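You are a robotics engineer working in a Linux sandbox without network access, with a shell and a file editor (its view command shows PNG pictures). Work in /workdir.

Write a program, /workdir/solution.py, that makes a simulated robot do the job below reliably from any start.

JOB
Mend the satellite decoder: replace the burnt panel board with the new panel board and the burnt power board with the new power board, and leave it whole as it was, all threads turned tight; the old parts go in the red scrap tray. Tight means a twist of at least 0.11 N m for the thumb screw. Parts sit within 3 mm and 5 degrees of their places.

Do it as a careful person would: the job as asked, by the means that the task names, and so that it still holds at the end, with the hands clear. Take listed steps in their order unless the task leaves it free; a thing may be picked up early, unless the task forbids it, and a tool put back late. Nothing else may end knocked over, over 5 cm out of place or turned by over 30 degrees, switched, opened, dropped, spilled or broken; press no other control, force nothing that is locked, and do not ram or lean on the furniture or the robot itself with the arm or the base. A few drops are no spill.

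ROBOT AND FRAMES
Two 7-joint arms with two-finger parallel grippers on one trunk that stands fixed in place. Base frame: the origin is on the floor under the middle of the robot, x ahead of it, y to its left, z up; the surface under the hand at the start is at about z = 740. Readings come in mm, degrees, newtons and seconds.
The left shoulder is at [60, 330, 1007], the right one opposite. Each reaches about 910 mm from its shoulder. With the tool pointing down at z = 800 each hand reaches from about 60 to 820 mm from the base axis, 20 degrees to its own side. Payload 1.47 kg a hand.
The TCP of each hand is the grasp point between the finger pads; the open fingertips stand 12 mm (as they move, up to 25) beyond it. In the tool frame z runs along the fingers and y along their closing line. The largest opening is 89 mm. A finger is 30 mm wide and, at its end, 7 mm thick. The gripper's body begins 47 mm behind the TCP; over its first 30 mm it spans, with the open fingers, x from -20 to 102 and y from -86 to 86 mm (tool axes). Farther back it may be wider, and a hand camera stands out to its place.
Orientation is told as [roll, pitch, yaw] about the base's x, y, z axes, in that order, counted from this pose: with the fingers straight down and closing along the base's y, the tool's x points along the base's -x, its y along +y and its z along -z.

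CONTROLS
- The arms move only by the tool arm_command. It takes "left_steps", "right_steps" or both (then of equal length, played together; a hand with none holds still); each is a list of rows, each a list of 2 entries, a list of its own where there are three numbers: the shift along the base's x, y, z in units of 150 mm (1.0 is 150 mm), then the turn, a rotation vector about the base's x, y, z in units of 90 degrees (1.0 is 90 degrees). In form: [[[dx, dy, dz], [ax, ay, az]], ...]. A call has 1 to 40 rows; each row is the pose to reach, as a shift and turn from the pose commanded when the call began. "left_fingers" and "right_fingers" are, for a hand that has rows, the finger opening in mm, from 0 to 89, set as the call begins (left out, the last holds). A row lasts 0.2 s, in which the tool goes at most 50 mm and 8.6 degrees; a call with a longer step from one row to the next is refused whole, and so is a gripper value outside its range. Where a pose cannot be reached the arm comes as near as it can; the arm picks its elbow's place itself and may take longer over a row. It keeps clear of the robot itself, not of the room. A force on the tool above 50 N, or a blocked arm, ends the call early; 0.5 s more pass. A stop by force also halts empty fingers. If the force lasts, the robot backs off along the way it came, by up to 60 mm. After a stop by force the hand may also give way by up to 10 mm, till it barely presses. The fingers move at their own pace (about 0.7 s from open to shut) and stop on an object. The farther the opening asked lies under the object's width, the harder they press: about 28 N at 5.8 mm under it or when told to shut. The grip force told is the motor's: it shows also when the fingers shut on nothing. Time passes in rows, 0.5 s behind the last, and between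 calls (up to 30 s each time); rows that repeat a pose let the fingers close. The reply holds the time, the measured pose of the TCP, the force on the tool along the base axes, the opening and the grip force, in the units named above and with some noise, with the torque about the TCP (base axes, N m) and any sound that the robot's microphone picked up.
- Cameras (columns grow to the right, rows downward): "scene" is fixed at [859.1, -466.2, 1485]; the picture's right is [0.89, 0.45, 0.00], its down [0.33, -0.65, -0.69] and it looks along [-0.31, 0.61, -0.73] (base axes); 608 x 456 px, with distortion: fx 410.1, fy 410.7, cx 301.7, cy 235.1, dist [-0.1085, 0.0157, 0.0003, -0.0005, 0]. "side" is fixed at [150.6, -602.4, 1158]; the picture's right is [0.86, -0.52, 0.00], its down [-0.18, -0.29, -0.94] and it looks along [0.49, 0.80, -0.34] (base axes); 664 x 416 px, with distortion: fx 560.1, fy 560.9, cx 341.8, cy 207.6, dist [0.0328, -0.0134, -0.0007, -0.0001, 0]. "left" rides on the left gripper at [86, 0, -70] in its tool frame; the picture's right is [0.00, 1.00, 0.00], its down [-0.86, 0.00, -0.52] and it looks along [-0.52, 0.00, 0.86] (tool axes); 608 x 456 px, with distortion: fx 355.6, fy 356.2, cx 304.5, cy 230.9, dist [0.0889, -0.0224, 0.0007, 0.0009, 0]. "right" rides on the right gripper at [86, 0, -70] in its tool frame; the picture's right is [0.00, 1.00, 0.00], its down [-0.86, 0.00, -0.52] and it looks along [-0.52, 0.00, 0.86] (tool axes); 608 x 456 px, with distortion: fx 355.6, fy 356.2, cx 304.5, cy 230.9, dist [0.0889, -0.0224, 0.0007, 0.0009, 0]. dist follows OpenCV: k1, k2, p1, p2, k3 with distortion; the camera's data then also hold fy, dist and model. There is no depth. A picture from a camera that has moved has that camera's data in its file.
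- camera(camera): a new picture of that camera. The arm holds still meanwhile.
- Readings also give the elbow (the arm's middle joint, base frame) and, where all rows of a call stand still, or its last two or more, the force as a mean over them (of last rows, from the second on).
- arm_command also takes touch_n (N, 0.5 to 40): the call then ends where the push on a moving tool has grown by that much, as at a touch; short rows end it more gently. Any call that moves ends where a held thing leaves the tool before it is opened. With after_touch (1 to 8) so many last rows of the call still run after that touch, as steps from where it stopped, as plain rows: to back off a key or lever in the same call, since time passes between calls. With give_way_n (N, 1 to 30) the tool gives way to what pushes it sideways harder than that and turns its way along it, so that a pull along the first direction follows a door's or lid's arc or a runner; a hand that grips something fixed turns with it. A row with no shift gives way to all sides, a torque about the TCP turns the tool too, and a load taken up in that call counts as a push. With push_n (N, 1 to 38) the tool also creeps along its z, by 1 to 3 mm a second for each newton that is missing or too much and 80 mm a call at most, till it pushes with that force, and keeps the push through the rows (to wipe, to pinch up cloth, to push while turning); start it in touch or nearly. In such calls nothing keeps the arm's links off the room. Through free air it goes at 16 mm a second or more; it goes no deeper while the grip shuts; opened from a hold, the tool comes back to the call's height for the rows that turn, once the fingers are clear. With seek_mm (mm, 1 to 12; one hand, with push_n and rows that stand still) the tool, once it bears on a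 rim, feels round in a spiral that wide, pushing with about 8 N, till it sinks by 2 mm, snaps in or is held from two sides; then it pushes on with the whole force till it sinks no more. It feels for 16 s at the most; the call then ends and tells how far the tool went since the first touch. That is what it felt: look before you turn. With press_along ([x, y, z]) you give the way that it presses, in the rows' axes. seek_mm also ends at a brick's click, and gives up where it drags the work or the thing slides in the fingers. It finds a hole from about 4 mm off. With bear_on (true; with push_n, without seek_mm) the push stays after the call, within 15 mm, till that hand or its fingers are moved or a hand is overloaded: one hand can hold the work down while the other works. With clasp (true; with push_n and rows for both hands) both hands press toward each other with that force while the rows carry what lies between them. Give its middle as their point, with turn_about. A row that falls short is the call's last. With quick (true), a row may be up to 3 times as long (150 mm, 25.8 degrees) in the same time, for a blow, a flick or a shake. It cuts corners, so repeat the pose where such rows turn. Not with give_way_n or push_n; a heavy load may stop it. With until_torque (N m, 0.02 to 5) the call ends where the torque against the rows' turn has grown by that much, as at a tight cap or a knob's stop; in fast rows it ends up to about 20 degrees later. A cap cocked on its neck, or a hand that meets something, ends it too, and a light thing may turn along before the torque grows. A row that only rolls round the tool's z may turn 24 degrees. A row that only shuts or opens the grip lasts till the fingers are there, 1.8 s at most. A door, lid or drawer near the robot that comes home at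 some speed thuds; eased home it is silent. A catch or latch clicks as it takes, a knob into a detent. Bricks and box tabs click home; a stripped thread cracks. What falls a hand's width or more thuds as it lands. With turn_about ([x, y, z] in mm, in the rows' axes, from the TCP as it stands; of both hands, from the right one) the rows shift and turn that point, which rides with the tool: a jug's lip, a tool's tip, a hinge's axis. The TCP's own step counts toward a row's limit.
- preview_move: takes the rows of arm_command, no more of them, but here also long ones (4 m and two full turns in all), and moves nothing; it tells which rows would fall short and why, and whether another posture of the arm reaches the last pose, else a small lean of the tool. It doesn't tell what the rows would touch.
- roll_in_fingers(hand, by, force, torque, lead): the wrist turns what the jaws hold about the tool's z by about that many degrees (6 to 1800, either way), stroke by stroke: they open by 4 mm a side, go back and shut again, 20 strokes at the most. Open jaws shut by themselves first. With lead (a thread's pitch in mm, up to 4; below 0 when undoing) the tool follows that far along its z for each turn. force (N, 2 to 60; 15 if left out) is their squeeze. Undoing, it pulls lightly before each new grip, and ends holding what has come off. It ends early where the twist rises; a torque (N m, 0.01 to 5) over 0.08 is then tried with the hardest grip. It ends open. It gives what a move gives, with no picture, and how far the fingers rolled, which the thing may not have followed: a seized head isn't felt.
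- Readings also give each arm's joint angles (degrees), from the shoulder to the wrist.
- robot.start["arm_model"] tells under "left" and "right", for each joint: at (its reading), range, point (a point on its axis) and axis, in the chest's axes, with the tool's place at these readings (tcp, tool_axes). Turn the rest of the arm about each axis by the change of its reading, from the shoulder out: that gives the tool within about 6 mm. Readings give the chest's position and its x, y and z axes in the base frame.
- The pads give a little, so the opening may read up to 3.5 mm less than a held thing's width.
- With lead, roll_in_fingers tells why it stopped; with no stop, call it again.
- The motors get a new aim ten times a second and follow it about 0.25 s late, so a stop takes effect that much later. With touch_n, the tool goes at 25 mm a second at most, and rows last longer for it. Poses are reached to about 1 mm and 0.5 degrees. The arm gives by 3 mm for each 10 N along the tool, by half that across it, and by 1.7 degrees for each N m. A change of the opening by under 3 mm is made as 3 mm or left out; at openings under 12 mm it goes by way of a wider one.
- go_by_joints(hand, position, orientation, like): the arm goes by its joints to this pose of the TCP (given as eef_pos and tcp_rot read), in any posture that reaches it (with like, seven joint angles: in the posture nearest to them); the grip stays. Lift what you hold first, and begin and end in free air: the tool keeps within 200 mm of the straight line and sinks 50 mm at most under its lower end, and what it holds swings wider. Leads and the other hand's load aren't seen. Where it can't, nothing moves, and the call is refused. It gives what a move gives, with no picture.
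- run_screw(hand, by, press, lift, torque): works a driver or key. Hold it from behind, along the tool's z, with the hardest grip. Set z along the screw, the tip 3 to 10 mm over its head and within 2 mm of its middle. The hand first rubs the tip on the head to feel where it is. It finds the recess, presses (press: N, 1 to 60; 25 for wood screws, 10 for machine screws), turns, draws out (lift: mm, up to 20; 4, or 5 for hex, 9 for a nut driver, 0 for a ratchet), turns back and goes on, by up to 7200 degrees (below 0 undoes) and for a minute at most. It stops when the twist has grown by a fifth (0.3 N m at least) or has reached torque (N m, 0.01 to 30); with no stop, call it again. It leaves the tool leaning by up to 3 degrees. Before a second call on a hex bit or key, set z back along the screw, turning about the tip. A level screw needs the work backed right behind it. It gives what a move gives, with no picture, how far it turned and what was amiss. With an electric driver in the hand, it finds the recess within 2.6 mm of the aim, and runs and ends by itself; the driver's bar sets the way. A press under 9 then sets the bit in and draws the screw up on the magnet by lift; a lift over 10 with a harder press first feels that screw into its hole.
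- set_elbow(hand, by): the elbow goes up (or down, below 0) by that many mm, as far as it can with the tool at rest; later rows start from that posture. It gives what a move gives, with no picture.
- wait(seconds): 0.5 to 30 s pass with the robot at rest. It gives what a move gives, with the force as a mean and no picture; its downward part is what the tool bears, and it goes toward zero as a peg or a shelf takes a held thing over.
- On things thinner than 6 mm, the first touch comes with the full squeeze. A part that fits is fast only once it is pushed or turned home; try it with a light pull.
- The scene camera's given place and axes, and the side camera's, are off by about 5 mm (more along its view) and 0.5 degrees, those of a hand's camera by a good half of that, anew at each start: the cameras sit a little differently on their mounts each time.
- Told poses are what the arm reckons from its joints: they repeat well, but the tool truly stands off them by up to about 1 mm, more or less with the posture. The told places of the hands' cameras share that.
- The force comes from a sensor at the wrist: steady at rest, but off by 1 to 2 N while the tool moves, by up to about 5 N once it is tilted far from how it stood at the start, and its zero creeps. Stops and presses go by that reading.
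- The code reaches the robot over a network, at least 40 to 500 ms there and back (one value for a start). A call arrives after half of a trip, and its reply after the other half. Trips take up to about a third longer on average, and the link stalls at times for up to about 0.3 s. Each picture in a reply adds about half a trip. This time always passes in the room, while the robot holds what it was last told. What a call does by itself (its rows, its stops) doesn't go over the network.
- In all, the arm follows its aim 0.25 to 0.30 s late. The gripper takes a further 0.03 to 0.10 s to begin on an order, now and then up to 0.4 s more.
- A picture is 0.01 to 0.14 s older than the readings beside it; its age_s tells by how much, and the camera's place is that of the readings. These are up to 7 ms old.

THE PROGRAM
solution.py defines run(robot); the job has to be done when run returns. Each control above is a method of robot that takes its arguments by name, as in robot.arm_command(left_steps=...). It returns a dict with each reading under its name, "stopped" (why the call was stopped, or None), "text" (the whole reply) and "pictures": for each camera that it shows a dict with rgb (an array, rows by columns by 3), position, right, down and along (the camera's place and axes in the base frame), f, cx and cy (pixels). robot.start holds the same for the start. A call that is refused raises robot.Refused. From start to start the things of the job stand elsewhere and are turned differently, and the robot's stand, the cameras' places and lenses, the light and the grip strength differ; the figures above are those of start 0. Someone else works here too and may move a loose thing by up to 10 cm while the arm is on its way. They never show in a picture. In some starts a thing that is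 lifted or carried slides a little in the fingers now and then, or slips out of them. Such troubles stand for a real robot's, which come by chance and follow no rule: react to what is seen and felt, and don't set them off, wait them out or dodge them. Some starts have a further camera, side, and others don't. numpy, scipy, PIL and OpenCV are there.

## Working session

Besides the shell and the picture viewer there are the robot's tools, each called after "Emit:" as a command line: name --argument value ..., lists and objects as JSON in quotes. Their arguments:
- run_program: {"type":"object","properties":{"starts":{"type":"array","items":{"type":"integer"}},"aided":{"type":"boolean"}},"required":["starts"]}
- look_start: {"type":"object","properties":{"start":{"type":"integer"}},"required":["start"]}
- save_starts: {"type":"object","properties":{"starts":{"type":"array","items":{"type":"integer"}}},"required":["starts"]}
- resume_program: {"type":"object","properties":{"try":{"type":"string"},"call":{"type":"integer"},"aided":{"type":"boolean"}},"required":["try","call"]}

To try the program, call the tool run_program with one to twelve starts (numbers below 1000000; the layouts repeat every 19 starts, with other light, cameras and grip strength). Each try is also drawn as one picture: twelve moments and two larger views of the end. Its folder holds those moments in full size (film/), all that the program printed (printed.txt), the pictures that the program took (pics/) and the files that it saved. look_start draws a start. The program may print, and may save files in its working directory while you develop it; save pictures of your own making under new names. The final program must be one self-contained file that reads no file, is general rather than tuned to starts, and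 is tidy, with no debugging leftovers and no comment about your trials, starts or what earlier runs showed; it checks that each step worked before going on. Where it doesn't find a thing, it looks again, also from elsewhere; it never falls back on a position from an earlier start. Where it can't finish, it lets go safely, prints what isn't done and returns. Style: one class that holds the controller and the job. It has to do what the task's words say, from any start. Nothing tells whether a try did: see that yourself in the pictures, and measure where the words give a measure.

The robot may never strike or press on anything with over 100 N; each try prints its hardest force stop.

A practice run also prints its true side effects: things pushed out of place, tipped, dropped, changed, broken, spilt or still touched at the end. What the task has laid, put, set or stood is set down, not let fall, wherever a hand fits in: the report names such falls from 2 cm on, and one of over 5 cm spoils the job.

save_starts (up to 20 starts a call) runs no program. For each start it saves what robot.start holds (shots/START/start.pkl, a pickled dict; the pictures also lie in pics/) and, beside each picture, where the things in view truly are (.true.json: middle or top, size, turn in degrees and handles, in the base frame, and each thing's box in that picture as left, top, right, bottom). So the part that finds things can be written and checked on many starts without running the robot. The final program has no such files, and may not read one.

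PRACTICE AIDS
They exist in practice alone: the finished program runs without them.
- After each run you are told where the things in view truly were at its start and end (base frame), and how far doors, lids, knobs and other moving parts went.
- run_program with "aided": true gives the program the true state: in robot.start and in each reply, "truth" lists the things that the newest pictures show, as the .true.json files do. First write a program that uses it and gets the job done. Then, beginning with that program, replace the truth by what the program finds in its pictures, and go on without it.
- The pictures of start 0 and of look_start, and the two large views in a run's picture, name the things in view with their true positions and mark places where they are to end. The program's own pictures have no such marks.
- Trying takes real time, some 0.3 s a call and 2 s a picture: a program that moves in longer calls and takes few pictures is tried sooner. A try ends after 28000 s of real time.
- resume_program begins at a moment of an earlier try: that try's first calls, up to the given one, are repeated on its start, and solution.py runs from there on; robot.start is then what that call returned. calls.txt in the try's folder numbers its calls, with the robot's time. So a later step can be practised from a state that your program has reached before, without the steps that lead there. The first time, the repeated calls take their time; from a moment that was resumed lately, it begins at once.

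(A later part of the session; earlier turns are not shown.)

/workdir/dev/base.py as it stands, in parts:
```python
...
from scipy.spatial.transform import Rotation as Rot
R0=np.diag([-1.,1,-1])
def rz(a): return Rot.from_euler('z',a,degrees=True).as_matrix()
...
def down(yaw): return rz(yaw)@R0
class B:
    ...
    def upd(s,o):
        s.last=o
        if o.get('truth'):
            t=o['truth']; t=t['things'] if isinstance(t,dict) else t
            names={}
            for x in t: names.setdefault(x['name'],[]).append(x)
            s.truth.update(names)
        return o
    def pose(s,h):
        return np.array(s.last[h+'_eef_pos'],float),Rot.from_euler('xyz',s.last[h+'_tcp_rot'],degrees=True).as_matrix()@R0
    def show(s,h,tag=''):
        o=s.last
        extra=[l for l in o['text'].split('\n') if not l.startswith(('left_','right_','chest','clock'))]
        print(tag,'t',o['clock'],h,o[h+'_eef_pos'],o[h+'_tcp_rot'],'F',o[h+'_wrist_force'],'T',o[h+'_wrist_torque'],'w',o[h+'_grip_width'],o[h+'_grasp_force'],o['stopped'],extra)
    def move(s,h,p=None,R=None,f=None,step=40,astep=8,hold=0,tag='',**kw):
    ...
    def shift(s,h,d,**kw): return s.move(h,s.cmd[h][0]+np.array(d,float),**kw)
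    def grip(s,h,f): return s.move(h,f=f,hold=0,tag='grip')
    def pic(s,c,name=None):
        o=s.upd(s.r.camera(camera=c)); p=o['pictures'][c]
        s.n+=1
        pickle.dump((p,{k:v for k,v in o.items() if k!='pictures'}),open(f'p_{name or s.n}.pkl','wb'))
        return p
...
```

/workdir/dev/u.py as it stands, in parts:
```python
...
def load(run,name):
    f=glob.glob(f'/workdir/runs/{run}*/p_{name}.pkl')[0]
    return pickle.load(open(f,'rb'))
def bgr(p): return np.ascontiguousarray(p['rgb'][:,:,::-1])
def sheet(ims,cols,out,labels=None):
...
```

View /workdir/v/a.png

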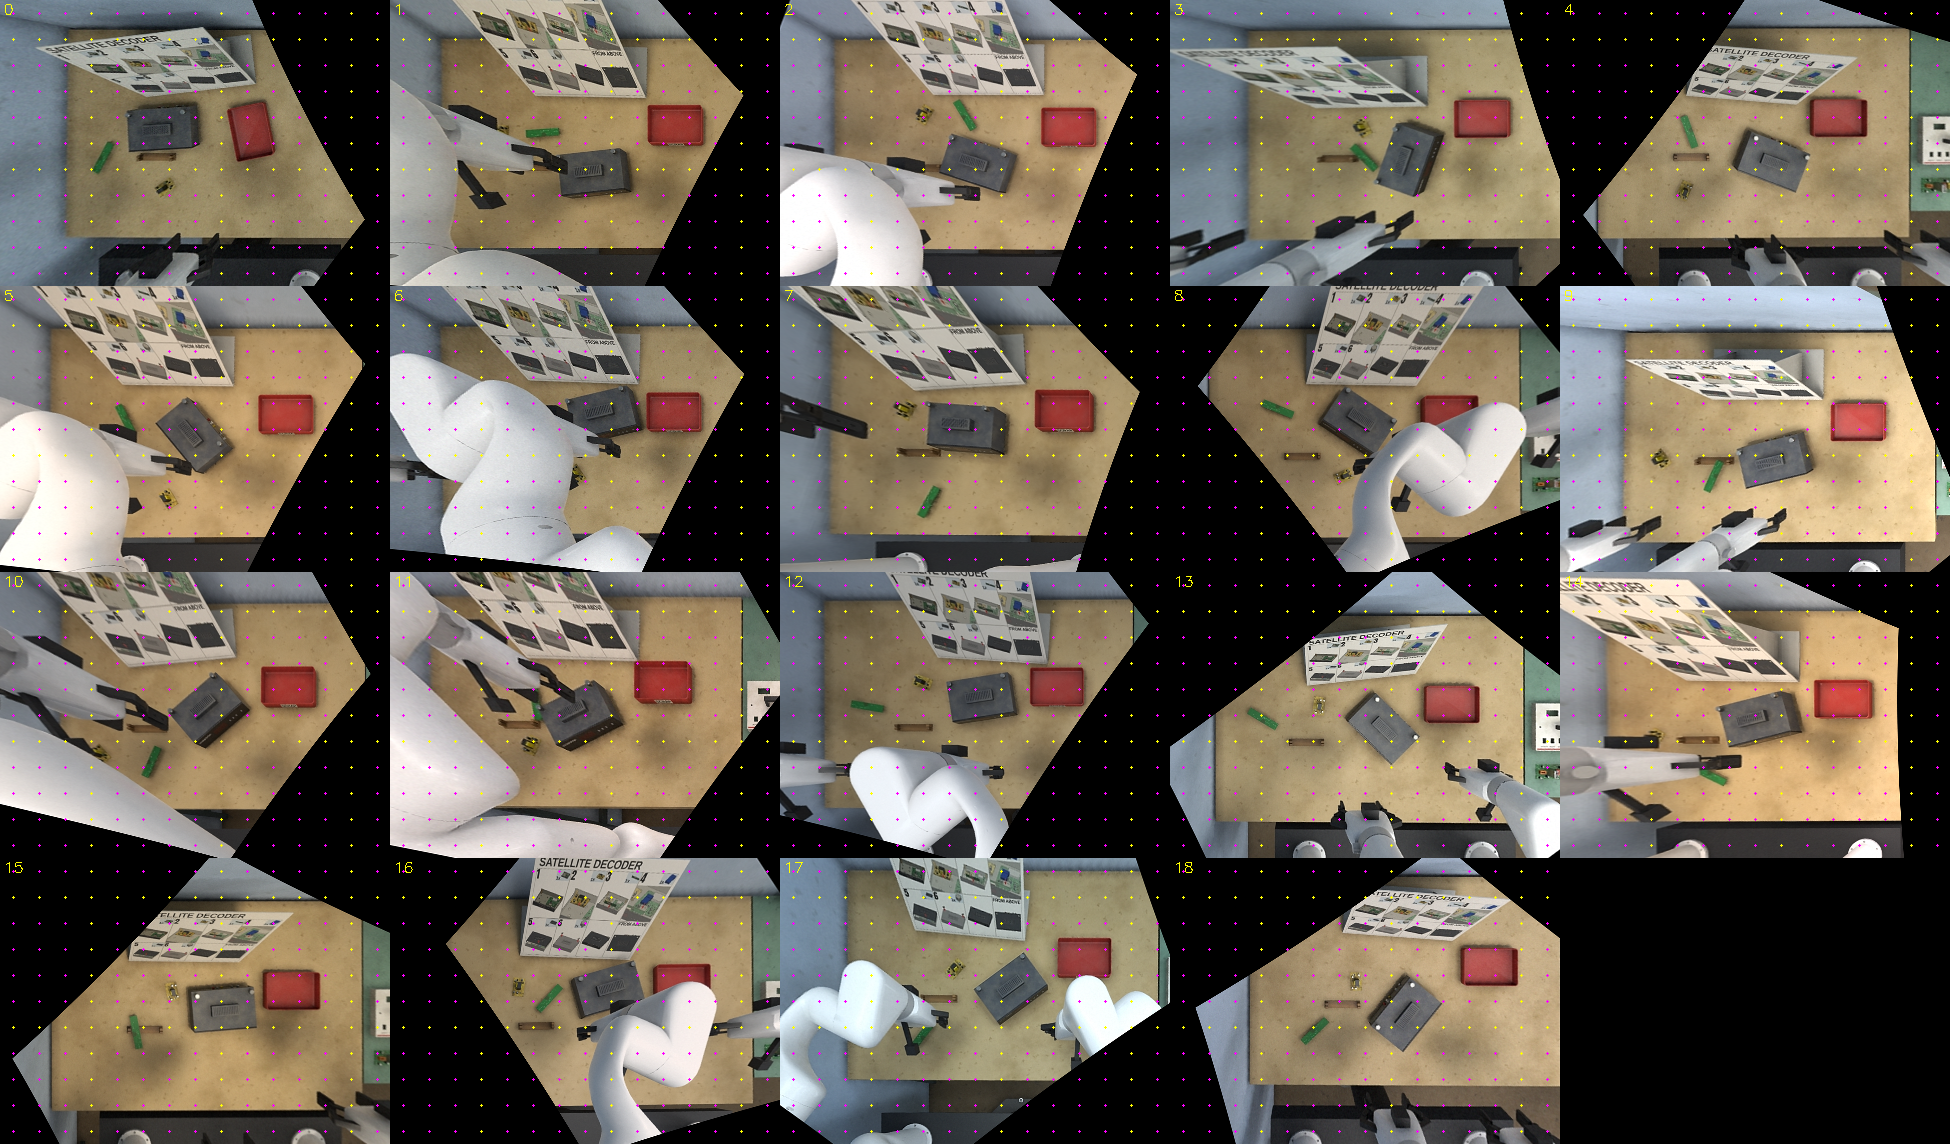

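```bash
cd /workdir; cat >> dev/base.py <<'E'

def axrot(a,t):
    x,y,z=a; c,s=np.cos(t),np.sin(t); K=np.array([[0,-z,y],[z,0,-x],[-y,x,0]])
    return np.eye(3)+s*K+(1-c)*K@K
class Kin:
    def __init__(s,m,chest):
        s.at=np.array(m['at']); s.rng=np.array(m['range']); s.P=np.array(m['point'])+chest
        s.A=np.array(m['axis']); s.A/=np.linalg.norm(s.A,axis=1)[:,None]
        s.tcp=np.array(m['tcp'])+chest; s.R=Rot.from_matrix(np.array(m['tool_axes']).T).as_matrix()
    def fk(s,q):
        R=np.eye(3); t=np.zeros(3); P=[];A=[]
        for i in range(7):
            P.append(R@s.P[i]+t); A.append(R@s.A[i])
            Ri=axrot(s.A[i],np.radians(q[i]-s.at[i])); t=t+R@(s.P[i]-Ri@s.P[i]); R=R@Ri
        return R@s.tcp+t,R@s.R,np.array(P),np.array(A)
    def ik(s,p,R,q3=0,seed=None):
        d=p-s.P[0]; az=np.degrees(np.arctan2(d[1],d[0]))
        q=np.array([az*s.A[0][2],10,q3,90,0,80,0.]) if seed is None else np.array(seed,float)
        if seed is None:
            _,Rq,_,A=s.fk(q); x=R[:,0]; q[6]=np.degrees(np.arctan2(np.cross(Rq[:,0],x)@A[6],Rq[:,0]@x))
        free=[0,1,3,4,5,6]
        for it in range(60):
            pq,Rq,P,A=s.fk(q)
            e=np.r_[(p-pq)/300,Rot.from_matrix(R@Rq.T).as_rotvec()]
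            if np.abs(e).max()<1e-4:
                q[6]=(q[6]+180)%360-180; return q
            J=np.c_[np.cross(A,pq-P)/300,A].T[:,free]
            dq=np.linalg.solve(J.T@J+1e-4*np.eye(6),J.T@e); dq*=min(1,.35/np.abs(dq).max()); q[free]+=np.degrees(dq)
        return None
MODEL=__MODEL__
KIN={h:Kin(MODEL[h],np.array([0,0,1007.])) for h in MODEL}
def goj(s,h,p,R,tag='goj',q3=0):
    p=np.array(p,float); q=KIN[h].ik(p,R,q3)
    o=s.upd(s.r.go_by_joints(hand=h,position=list(p),orientation=list(Rot.from_matrix(R@R0.T).as_euler('xyz',degrees=True)),like=list(np.clip(q,-174,174))))
    s.cmd[h]=(p,R) if not o['stopped'] else s.pose(h)
    s.show(h,tag); print('    want',p.round(1),q.round(1),'got',o[h+'_joint angles'])
B.goj=goj
def roll(s,h,**kw):
    o=s.upd(s.r.roll_in_fingers(hand=h,**kw)); s.cmd[h]=s.pose(h); s.show(h,'roll'+str(kw)); return o
B.roll=roll
def tr(s,*names):
    for n in names:
        for t in s.truth.get(n,[]): print('    T',n,t.get('centre'),t['yaw'],t.get('tilt'),t.get('foot_top_z'))
B.tr=tr
E
python3 - <<'E'
import pickle
d=pickle.load(open('/workdir/shots/1/start.pkl','rb'))
s=open('/workdir/dev/base.py').read().replace('__MODEL__',repr(d['arm_model']))
s=s.replace("if not l.startswith(('left_','right_','chest','clock'))]","if not l.startswith(('left_','right_','chest','clock','left joints','right joints','stopped','stops so'))]")
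open('/workdir/dev/base.py','w').write(s)
E
cat > dev/e2.py <<'E'
def run(robot):
    b=B(robot); h='right'
    b.goj('left',[400,400,1000],down(60))
    S=np.array([535,-56,0.])
    b.goj(h,S+[0,0,900],down(-90))
    b.move(h,S+[0,0,840],f=40); b.pic(h,'a')
    b.move(h,f=16); b.pic(h,'a16')
    b.move(h,f=0); b.pic(h,'a0')
    b.move(h,S+[0,0,800],touch_n=2,step=2,tag='touch')
    b.move(h,S+[0,0,840]); b.grip(h,30)
    b.move(h,S+[0,0,800],touch_n=2,step=2,tag='touch')
    b.shift(h,[0,0,4]); b.pic(h,'b')
    b.grip(h,0); b.pic(h,'c')
    b.tr('thumb screw','decoder base')
    for k in range(8):
        o=b.roll(h,by=-360,force=30,lead=-0.7)
        b.pic(h,f'd{k}')
        b.tr('thumb screw','decoder base')
        if o[h+'_grip_width']<18: break
    b.pic('side','s')
E
cat dev/base.py dev/e2.py > solution.py
```

```text
(no output)
```

Emit:
run_program --starts '[1]' --aided true

```text
start 1: the program ran to its end; ended at 232 s after 29 calls; force stops 0; side effects: sat screw1 is still touched; picture: runs/003_start1/film.png
truly, at the start (base frame, mm): decoder base middle [468.0, 36.0, 763.0], turned -84.0 degrees; new power board middle [624.0, 410.0, 752.0], turned -3.0 degrees; new panel board middle [628.0, 250.0, 744.0], turned -86.0 degrees; vented cover middle [468.0, 36.0, 774.0], turned -84.0 degrees; thumb screw middle [514.0, 139.0, 789.0], turned -84.0 degrees; thumb screw middle [535.0, -56.0, 789.0], turned -84.0 degrees; red scrap tray top [650.0, -260.0, 744.0], turned -90.0 degrees
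truly, at the end (base frame, mm): decoder base middle [466.0, 35.0, 763.0], turned -85.0 degrees; new power board middle [624.0, 410.0, 752.0], turned -3.0 degrees; new panel board middle [628.0, 250.0, 744.0], turned -86.0 degrees; vented cover middle [467.0, 35.0, 774.0], turned -85.0 degrees; thumb screw middle [514.0, 137.0, 789.0], turned -85.0 degrees; thumb screw middle [533.0, -58.0, 799.0], turned -75.0 degrees; red scrap tray top [650.0, -260.0, 744.0], turned -90.0 degrees; scrap tray middle [650.0, -260.0, 754.0], turned -90.0 degrees; decoder leaflet middle [861.0, 67.0, 873.0], turned -91.0 degrees
84.0 0 [778.0, 801.0]
    T thumb screw [535.0, -56.0, 789.0] -84.0 0 [778.0, 801.0]
    T decoder base [468.0, 36.0, 763.0] -84.0 0 [740.0, 787.0]
roll{'by': -360, 'force': 30, 'lead': -0.7} t 55.7 right [534.7, -56.5, 815.4] [-0.3, -0.3, -90.0] F [-0.1, 0.0, 0.3] T [0.01, -0.01, 0.0] w 24.3 0.1 None ['fingers rolled: -360.0', 'strokes: 4']
    T thumb screw [514.0, 139.0, 789.0] -84.0 0 [778.0, 801.0]
    T thumb screw [535.0, -56.0, 790.0] -83.0 0 [779.0, 802.0]
    T decoder base [467.0, 35.0, 763.0] -84.0 0 [740.0, 787.0]
roll{'by': -360, 'force': 30, 'lead': -0.7} t 91.0 right [534.2, -55.8, 816.3] [-0.5, -0.3, -89.3] F [0.1, 0.2, 0.1] T [-0.02, 0.02, 0.0] w 24.3 0.0 None ['fingers rolled: -360.0', 'strokes: 4']
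    T thumb screw [514.0, 139.0, 789.0] -84.0 0 [778.0, 801.0]
    T thumb screw [534.0, -56.0, 791.0] -81.0 0 [779.0, 802.0]
    T decoder base [467.0, 35.0, 763.0] -84.0 0 [740.0, 787.0]
roll{'by': -360, 'force': 30, 'lead': -0.7} t 126.5 right [533.8, -55.7, 816.7] [-1.0, -0.3, -89.5] F [-0.2, 0.1, 0.0] T [-0.01, -0.02, -0.01] w 24.3 0.0 None ['fingers rolled: -360.0', 'strokes: 4']
    T thumb screw [514.0, 138.0, 789.0] -84.0 0 [778.0, 801.0]
    T thumb screw [534.0, -57.0, 792.0] -79.0 0 [780.0, 803.0]
    T decoder base [467.0, 35.0, 763.0] -84.0 0 [740.0, 787.0]
roll{'by': -360, 'force': 30, 'lead': -0.7} t 162.0 right [533.4, -56.6, 817.9] [-1.1, 0.1, -89.6] F [-0.2, 0.1, 0.2] T [-0.01, -0.02, -0.01] w 24.3 0.3 None ['fingers rolled: -360.0', 'strokes: 4']
    T thumb screw [514.0, 138.0, 789.0] -85.0 0 [778.0, 801.0]
    T thumb screw [533.0, -57.0, 792.0] -77.0 0 [781.0, 804.0]
    T decoder base [466.0, 35.0, 763.0] -85.0 0 [740.0, 787.0]
roll{'by': -360, 'force': 30, 'lead': -0.7} t 197.4 right [533.0, -57.5, 819.0] [-1.5, 0.2, -89.6] F [0.1, 0.0, 0.0] T [0.0, 0.02, 0.0] w 24.3 0.1 None ['fingers rolled: -360.0', 'strokes: 4']
    T thumb screw [514.0, 137.0, 789.0] -85.0 0 [778.0, 801.0]
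    T thumb screw [532.0, -58.0, 793.0] -76.0 0 [781.0, 804.0]
    T decoder base [466.0, 35.0, 763.0] -85.0 0 [740.0, 787.0]
roll{'by': -360, 'force': 30, 'lead': -0.7} t 230.9 right [533.3, -57.5, 824.8] [-2.0, 0.0, -89.2] F [0.2, 0.0, -0.3] T [0.0, 0.03, 0.0] w 15.7 28.0 it has come off its thread and is still held ['fingers rolled: -360.0', 'strokes: 4']
    T thumb screw [514.0, 137.0, 789.0] -85.0 0 [778.0, 801.0]
    T thumb screw [533.0, -58.0, 799.0] -75.0 0 [787.0, 810.0]
    T decoder base [466.0, 35.0, 763.0] -85.0 0 [740.0, 787.0]
```

```bash
cd /workdir; cut -c1-500 runs/003*/printed.txt
```

```text
goj t 2.3 left [400.6, 400.5, 1000.3] [0.2, 0.1, 60.1] F [-0.3, -0.2, -0.2] T [0.03, -0.06, 0.0] w 89.0 0.1 None []
    want [ 400.  400. 1000.] [ -11.6  -25.1    0.   135.7    0.    69.4 -131.6] got [-12.4, -24.9, 0.6, 135.4, 0.2, 69.6, -131.8]
goj t 4.8 right [535.3, -56.5, 899.7] [-0.1, 0.1, -90.0] F [-0.1, 0.0, 0.3] T [-0.01, -0.02, 0.01] w 89.0 0.1 None []
    want [535. -56. 900.] [ 30.   18.5   0.  104.4   0.   57.  -60. ] got [30.0, 18.6, -0.2, 104.4, 0.2, 57.1, -60.3]
 t 6.0 right [535.1, -55.8, 840.5] [-0.1, -0.2, -89.9] F [0.1, 0.0, 1.0] T [0.0, 0.01, -0.01] w 39.7 0.0 None []
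 t 7.4 right [535.1, -56.4, 840.0] [-0.1, -0.2, -89.9] F [-0.2, 0.2, 0.4] T [-0.03, -0.03, 0.0] w 15.7 0.1 None []
 t 8.9 right [535.1, -56.4, 840.0] [-0.1, -0.2, -89.9] F [-0.1, 0.2, 0.4] T [-0.03, -0.02, 0.0] w 0.0 23.0 None []
touch t 11.8 right [534.8, -56.2, 825.2] [-0.1, -0.2, -89.9] F [-0.3, 0.1, 0.2] T [-0.01, -0.04, -0.01] w 0.0 22.8 stopped in row 9 (right hand): the force on the tool changed by as much as was asked; the commanded pose now lies on the row's line, as far along as the tool got []
 t 12.7 right [535.0, -55.8, 839.1] [-0.2, -0.2, -89.9] F [0.2, 0.1, -0.1] T [-0.02, 0.03, -0.01] w 0.0 22.7 None []
grip t 14.1 right [535.1, -56.0, 839.8] [0.0, 0.0, -89.9] F [-0.2, 0.3, 0.1] T [-0.05, -0.04, 0.0] w 30.1 0.2 None []
touch t 18.2 right [535.3, -55.7, 810.7] [0.0, 0.0, -89.9] F [0.0, 0.2, 0.9] T [-0.04, 0.02, 0.01] w 30.1 0.3 stopped in row 17 (right hand): the force on the tool changed by as much as was asked; the commanded pose now lies on the row's line, as far along as the tool got []
 t 19.1 right [535.3, -55.7, 814.9] [0.0, 0.0, -89.9] F [-0.1, 0.2, 0.1] T [-0.03, -0.01, -0.01] w 30.1 0.1 None []
grip t 20.6 right [535.5, -55.6, 814.8] [0.0, 0.0, -89.9] F [0.2, 0.3, 0.2] T [-0.04, 0.0, -0.01] w 16.0 27.8 None []
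    T thumb screw [514.0, 139.0, 789.0] -84.0 0 [778.0, 801.0]
    T thumb screw [535.0, -56.0, 789.0] -84.0 0 [778.0, 801.0]
    T decoder base [468.0, 36.0, 763.0] -84.0 0 [740.0, 787.0]
roll{'by': -360, 'force': 30, 'lead': -0.7} t 55.7 right [534.7, -56.5, 815.4] [-0.3, -0.3, -90.0] F [-0.1, 0.0, 0.3] T [0.01, -0.01, 0.0] w 24.3 0.1 None ['fingers rolled: -360.0', 'strokes: 4']
    T thumb screw [514.0, 139.0, 789.0] -84.0 0 [778.0, 801.0]
    T thumb screw [535.0, -56.0, 790.0] -83.0 0 [779.0, 802.0]
    T decoder base [467.0, 35.0, 763.0] -84.0 0 [740.0, 787.0]
roll{'by': -360, 'force': 30, 'lead': -0.7} t 91.0 right [534.2, -55.8, 816.3] [-0.5, -0.3, -89.3] F [0.1, 0.2, 0.1] T [-0.02, 0.02, 0.0] w 24.3 0.0 None ['fingers rolled: -360.0', 'strokes: 4']
    T thumb screw [514.0, 139.0, 789.0] -84.0 0 [778.0, 801.0]
    T thumb screw [534.0, -56.0, 791.0] -81.0 0 [779.0, 802.0]
    T decoder base [467.0, 35.0, 763.0] -84.0 0 [740.0, 787.0]
roll{'by': -360, 'force': 30, 'lead': -0.7} t 126.5 right [533.8, -55.7, 816.7] [-1.0, -0.3, -89.5] F [-0.2, 0.1, 0.0] T [-0.01, -0.02, -0.01] w 24.3 0.0 None ['fingers rolled: -360.0', 'strokes: 4']
    T thumb screw [514.0, 138.0, 789.0] -84.0 0 [778.0, 801.0]
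    T thumb screw [534.0, -57.0, 792.0] -79.0 0 [780.0, 803.0]
    T decoder base [467.0, 35.0, 763.0] -84.0 0 [740.0, 787.0]
roll{'by': -360, 'force': 30, 'lead': -0.7} t 162.0 right [533.4, -56.6, 817.9] [-1.1, 0.1, -89.6] F [-0.2, 0.1, 0.2] T [-0.01, -0.02, -0.01] w 24.3 0.3 None ['fingers rolled: -360.0', 'strokes: 4']
    T thumb screw [514.0, 138.0, 789.0] -85.0 0 [778.0, 801.0]
    T thumb screw [533.0, -57.0, 792.0] -77.0 0 [781.0, 804.0]
    T decoder base [466.0, 35.0, 763.0] -85.0 0 [740.0, 787.0]
roll{'by': -360, 'force': 30, 'lead': -0.7} t 197.4 right [533.0, -57.5, 819.0] [-1.5, 0.2, -89.6] F [0.1, 0.0, 0.0] T [0.0, 0.02, 0.0] w 24.3 0.1 None ['fingers rolled: -360.0', 'strokes: 4']
    T thumb screw [514.0, 137.0, 789.0] -85.0 0 [778.0, 801.0]
    T thumb screw [532.0, -58.0, 793.0] -76.0 0 [781.0, 804.0]
    T decoder base [466.0, 35.0, 763.0] -85.0 0 [740.0, 787.0]
roll{'by': -360, 'force': 30, 'lead': -0.7} t 230.9 right [533.3, -57.5, 824.8] [-2.0, 0.0, -89.2] F [0.2, 0.0, -0.3] T [0.0, 0.03, 0.0] w 15.7 28.0 it has come off its thread and is still held ['fingers rolled: -360.0', 'strokes: 4']
    T thumb screw [514.0, 137.0, 789.0] -85.0 0 [778.0, 801.0]
    T thumb screw [533.0, -58.0, 799.0] -75.0 0 [787.0, 810.0]
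    T decoder base [466.0, 35.0, 763.0] -85.0 0 [740.0, 787.0]
```

```bash
cd /workdir/dev; python3 -c "
from u import *
n=['a','a16','a0','b','d5','s']
sheet([bgr(load('003',k)[0]) for k in n],3,'a',n)
"; tail -3 ../runs/003*/calls.txt; ls -l --time-style=full-iso ../solution.py ../runs/003*/printed.txt
```

```text
27 230.9 s roll_in_fingers
28 231.1 s camera
29 231.4 s camera
-rw-r--r-- 1 agent agent 4391 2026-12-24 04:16:17.201782489 +0000 ../runs/003_start1/printed.txt
-rw-r--r-- 1 agent agent 7074 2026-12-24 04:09:05.501198351 +0000 ../solution.py
```

View /workdir/v/a.png

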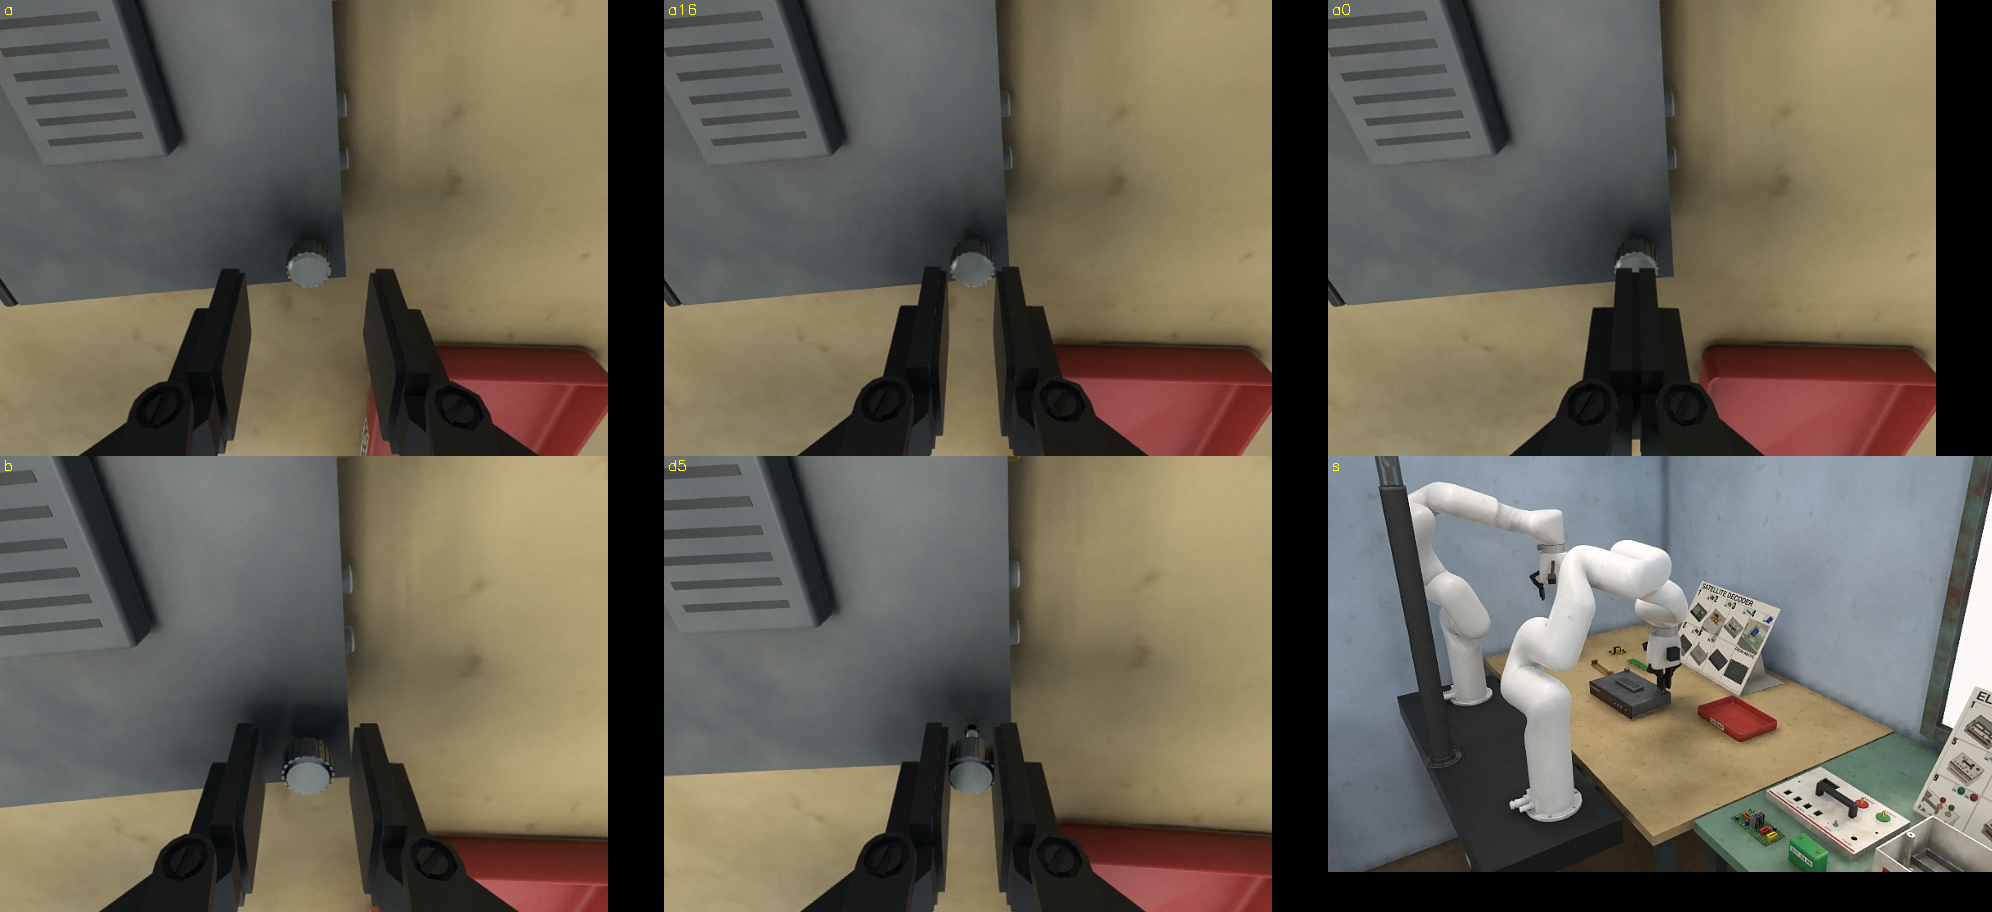

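```bash
cd /workdir; sed -i "s/print(tag,'t',o\['clock'\],h,/print(tag,'t',o['clock'],'rt',round(time.time()-T0,1),h,/; s/^R0=np.diag/T0=time.time()\nR0=np.diag/; s/o\['stopped'\],extra)/(o['stopped'] or '')[:90],extra)/" dev/base.py
cat >> dev/base.py <<'E'
def twist(s,h,ang,dz,f,wait,astep=24,hold=0,**kw):
    p,R=s.cmd[h]; n=int(np.ceil(abs(ang)/astep))
    rows=[[[0,0,0],[0,0,0]]]*wait+[[[0,0,dz*k/n/150],[0,0,ang*k/n/90]] for k in range(1,n+1)]
    rows+=[rows[-1]]*hold
    o=s.upd(s.r.arm_command(**{h+'_steps':rows,h+'_fingers':f},**kw))
    s.cmd[h]=(p+[0,0,dz],rz(ang)@R) if not o['stopped'] else s.pose(h)
    s.show(h,f'twist{ang}'); print('     ',o[h+'_joint angles']); return o
B.twist=twist
E
cat > dev/e3.py <<'E'
def undo(b,h,S,y0,quick):
    b.goj(h,S+[0,0,880],down(y0))
    b.move(h,S+[0,0,815],f=30)
    for k in range(9):
        kw={}
        if quick:
            for st in (64,40,25.7):
                try:
                    b.twist(h,320,0.62,0,3,astep=st,quick=True); kw=dict(astep=st,quick=True); break
                except b.r.Refused as e: print('refused',st,e)
        else: b.twist(h,320,0.62,0,4)
        if k>=5:
            o=b.shift(h,[0,0,2],hold=2,tag='pull')
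            free=o[h+'_wrist_force'][2]>-0.7
            if free: break
            b.shift(h,[0,0,-2])
        b.twist(h,-320,0,28,3,**kw)
    b.pic(h); b.tr('thumb screw','decoder base')
def run(robot):
    b=B(robot); h='right'
    b.goj('left',[400,400,1000],down(60))
    undo(b,h,np.array([535,-56,0.]),-310,False)
    b.shift(h,[0,0,-4],touch_n=1,step=1,tag='settle')
    b.grip(h,30); b.pic(h,'loose'); b.tr('thumb screw','decoder base')
    b.shift(h,[0,0,70]); b.goj(h,[400,-350,950],down(-60))
    h='left'
    undo(b,h,np.array([514,139,0.]),-5,True)
    b.shift(h,[0,0,50]); b.pic(h,'held')
    b.goj(h,[400,300,830],down(200))
    b.move(h,[400,300,782]); b.shift(h,[0,0,-10],touch_n=1,step=1,tag='stand')
    b.pic(h,'stand0')
    b.grip(h,30); b.pic(h,'stand1'); b.tr('thumb screw')
    b.shift(h,[0,0,80]); b.pic(h,'stand2'); b.tr('thumb screw')
    b.goj('left',[400,420,950],down(200))
    h='right'
    b.pic('side'); c=b.truth['vented cover'][0]; C=np.array(c['centre'])*[1,1,0]
    b.goj(h,C+[0,0,880],down(c['yaw']))
    b.move(h,C+[0,0,813],f=60); b.grip(h,0); b.pic(h,'cov0')
    b.shift(h,[0,0,6],step=2,hold=3,tag='lift')
    b.shift(h,[0,0,60],step=10,hold=3,tag='lift'); b.pic(h,'cov1'); b.pic('side','s1'); b.tr(*b.truth)
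    b.move(h,[350,-400,880],step=30)
    b.move(h,[350,-400,808]); b.shift(h,[0,0,-10],touch_n=3,step=2,tag='set')
    b.grip(h,60); b.shift(h,[0,0,120],f=89); b.pic(h,'cov2');b.tr('vented cover','thumb screw')
    b.goj(h,C+[0,-50,900],down(c['yaw'])); b.pic(h,'in1')
    print(b.last['truth'])
E
cat dev/base.py dev/e3.py > solution.py
```

```text
(no output)
```

Emit:
run_program --starts '[1]' --aided true

```text
start 1: the program ran to its end; ended at 183 s after 86 calls; force stops 0; side effects: none; picture: runs/004_start1/film.png
truly, at the start (base frame, mm): decoder base middle [468.0, 36.0, 763.0], turned -84.0 degrees; new power board middle [624.0, 410.0, 752.0], turned -3.0 degrees; new panel board middle [628.0, 250.0, 744.0], turned -86.0 degrees; vented cover middle [468.0, 36.0, 774.0], turned -84.0 degrees; thumb screw middle [514.0, 139.0, 789.0], turned -84.0 degrees; thumb screw middle [535.0, -56.0, 789.0], turned -84.0 degrees; red scrap tray top [650.0, -260.0, 744.0], turned -90.0 degrees
truly, at the end (base frame, mm): decoder base middle [468.0, 35.0, 763.0], turned -84.0 degrees; new power board middle [624.0, 410.0, 752.0], turned -3.0 degrees; vented cover middle [352.0, -399.0, 764.0], turned -84.0 degrees; link plug middle [438.0, -8.0, 773.0], turned -84.0 degrees; thumb screw middle [401.0, 300.0, 751.0], turned -121.0 degrees; thumb screw middle [417.0, -490.0, 779.0], turned -16.0 degrees; burnt panel board middle [417.0, 30.0, 765.0], turned -84.0 degrees; burnt power board middle [478.0, 92.0, 766.0], turned -84.0 degrees; red scrap tray top [650.0, -260.0, 744.0], turned -90.0 degrees; scrap tray middle [650.0, -260.0, 754.0], turned -90.0 degrees; decoder leaflet middle [861.0, 67.0, 873.0], turned -91.0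 degrees
.0, 0.0, -2.2] T [0.02, 0.02, 0.0] w 40.0 27.8 stopped in row 3 (right hand): the force on the tool changed by as much as was asked; the  []
grip t 178.2 rt 300.8 right [350.4, -399.8, 806.1] [-0.2, 0.0, -84.0] F [0.0, 0.1, 0.0] T [-0.01, 0.01, 0.0] w 59.5 0.2  []
 t 179.6 rt 302.3 right [349.6, -399.6, 925.3] [0.0, -0.1, -84.0] F [0.0, 0.3, -0.6] T [-0.03, 0.01, 0.0] w 88.3 0.2  []
    T vented cover [352.0, -399.0, 764.0] -84.0 0 [740.0, 789.0]
    T thumb screw [401.0, 300.0, 751.0] -121.0 0 [740.0, 763.0]
    T thumb screw [417.0, -490.0, 779.0] -16.0 0 [768.0, 791.0]
goj t 182.5 rt 305.8 right [468.1, -15.3, 899.8] [-0.1, 0.0, -84.1] F [0.0, 0.1, 0.2] T [-0.01, 0.01, 0.0] w 88.3 0.0  []
    want [468. -14. 900.] [ 37.8  12.7   0.  112.5   0.   54.7 -58.2] got [34.5, 12.7, 3.2, 112.6, -0.8, 54.8, -57.7]
[{'name': 'decoder base', 'centre': [468.0, 35.0, 763.0], 'size': [228.0, 155.0, 47.0], 'yaw': -84.0, 'tilt': 0, 'foot_top_z': [740.0, 787.0]}, {'name': 'new power board', 'centre': [624.0, 410.0, 752.0], 'size': [70.0, 45.0, 24.0], 'yaw': -3.0, 'tilt': 0, 'foot_top_z': [740.0, 764.0]}, {'name': 'new panel board', 'centre': [628.0, 250.0, 744.0], 'size': [125.0, 9.0, 28.0], 'yaw': -86.0, 'tilt': 90, 'foot_top_z': [740.0, 749.0]}, {'name': 'vented cover', 'centre': [352.0, -399.0, 764.0], 'size': [228.0, 144.0, 49.0], 'yaw': -84.0, 'tilt': 0, 'foot_top_z': [740.0, 789.0]}, {'name': 'link plug', 'centre': [438.0, -8.0, 773.0], 'size': [24.0, 36.0, 20.0], 'yaw': -84.0, 'tilt': 1, 'foot_top_z': [762.0, 783.0]}, {'name': 'thumb screw', 'centre': [401.0, 300.0, 751.0], 'size': [16.0, 16.0, 23.0], 'yaw': -121.0, 'tilt': 0, 'foot_top_z': [740.0, 763.0]}, {'name': 'thumb screw', 'centre': [417.0, -490.0, 779.0], 'size': [16.0, 16.0, 23.0], 'yaw': -16.0, 'tilt': 0, 'foot_top_z':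 [768.0, 791.0]}, {'name': 'burnt panel board', 'centre': [417.0, 30.0, 765.0], 'size': [125.0, 9.0, 28.0], 'yaw': -84.0, 'tilt': 2, 'foot_top_z': [751.0, 779.0]}, {'name': 'burnt power board', 'centre': [478.0, 92.0, 766.0], 'size': [70.0, 45.0, 24.0], 'yaw': -84.0, 'tilt': 0, 'foot_top_z': [754.0, 778.0]}, {'name': 'red scrap tray', 'top': [650.0, -260.0, 744.0], 'size': [188.0, 128.0], 'yaw': -90.0}, {'name': 'scrap tray', 'centre': [650.0, -260.0, 754.0], 'size': [200.0, 140.0, 28.0], 'yaw': -90.0, 'tilt': 0, 'foot_top_z': [740.0, 768.0]}, {'name': 'decoder leaflet', 'centre': [861.0, 67.0, 873.0], 'size': [420.0, 193.0, 265.0], 'yaw': -91.0, 'tilt': 0, 'foot_top_z': [740.0, 1005.0]}]
```

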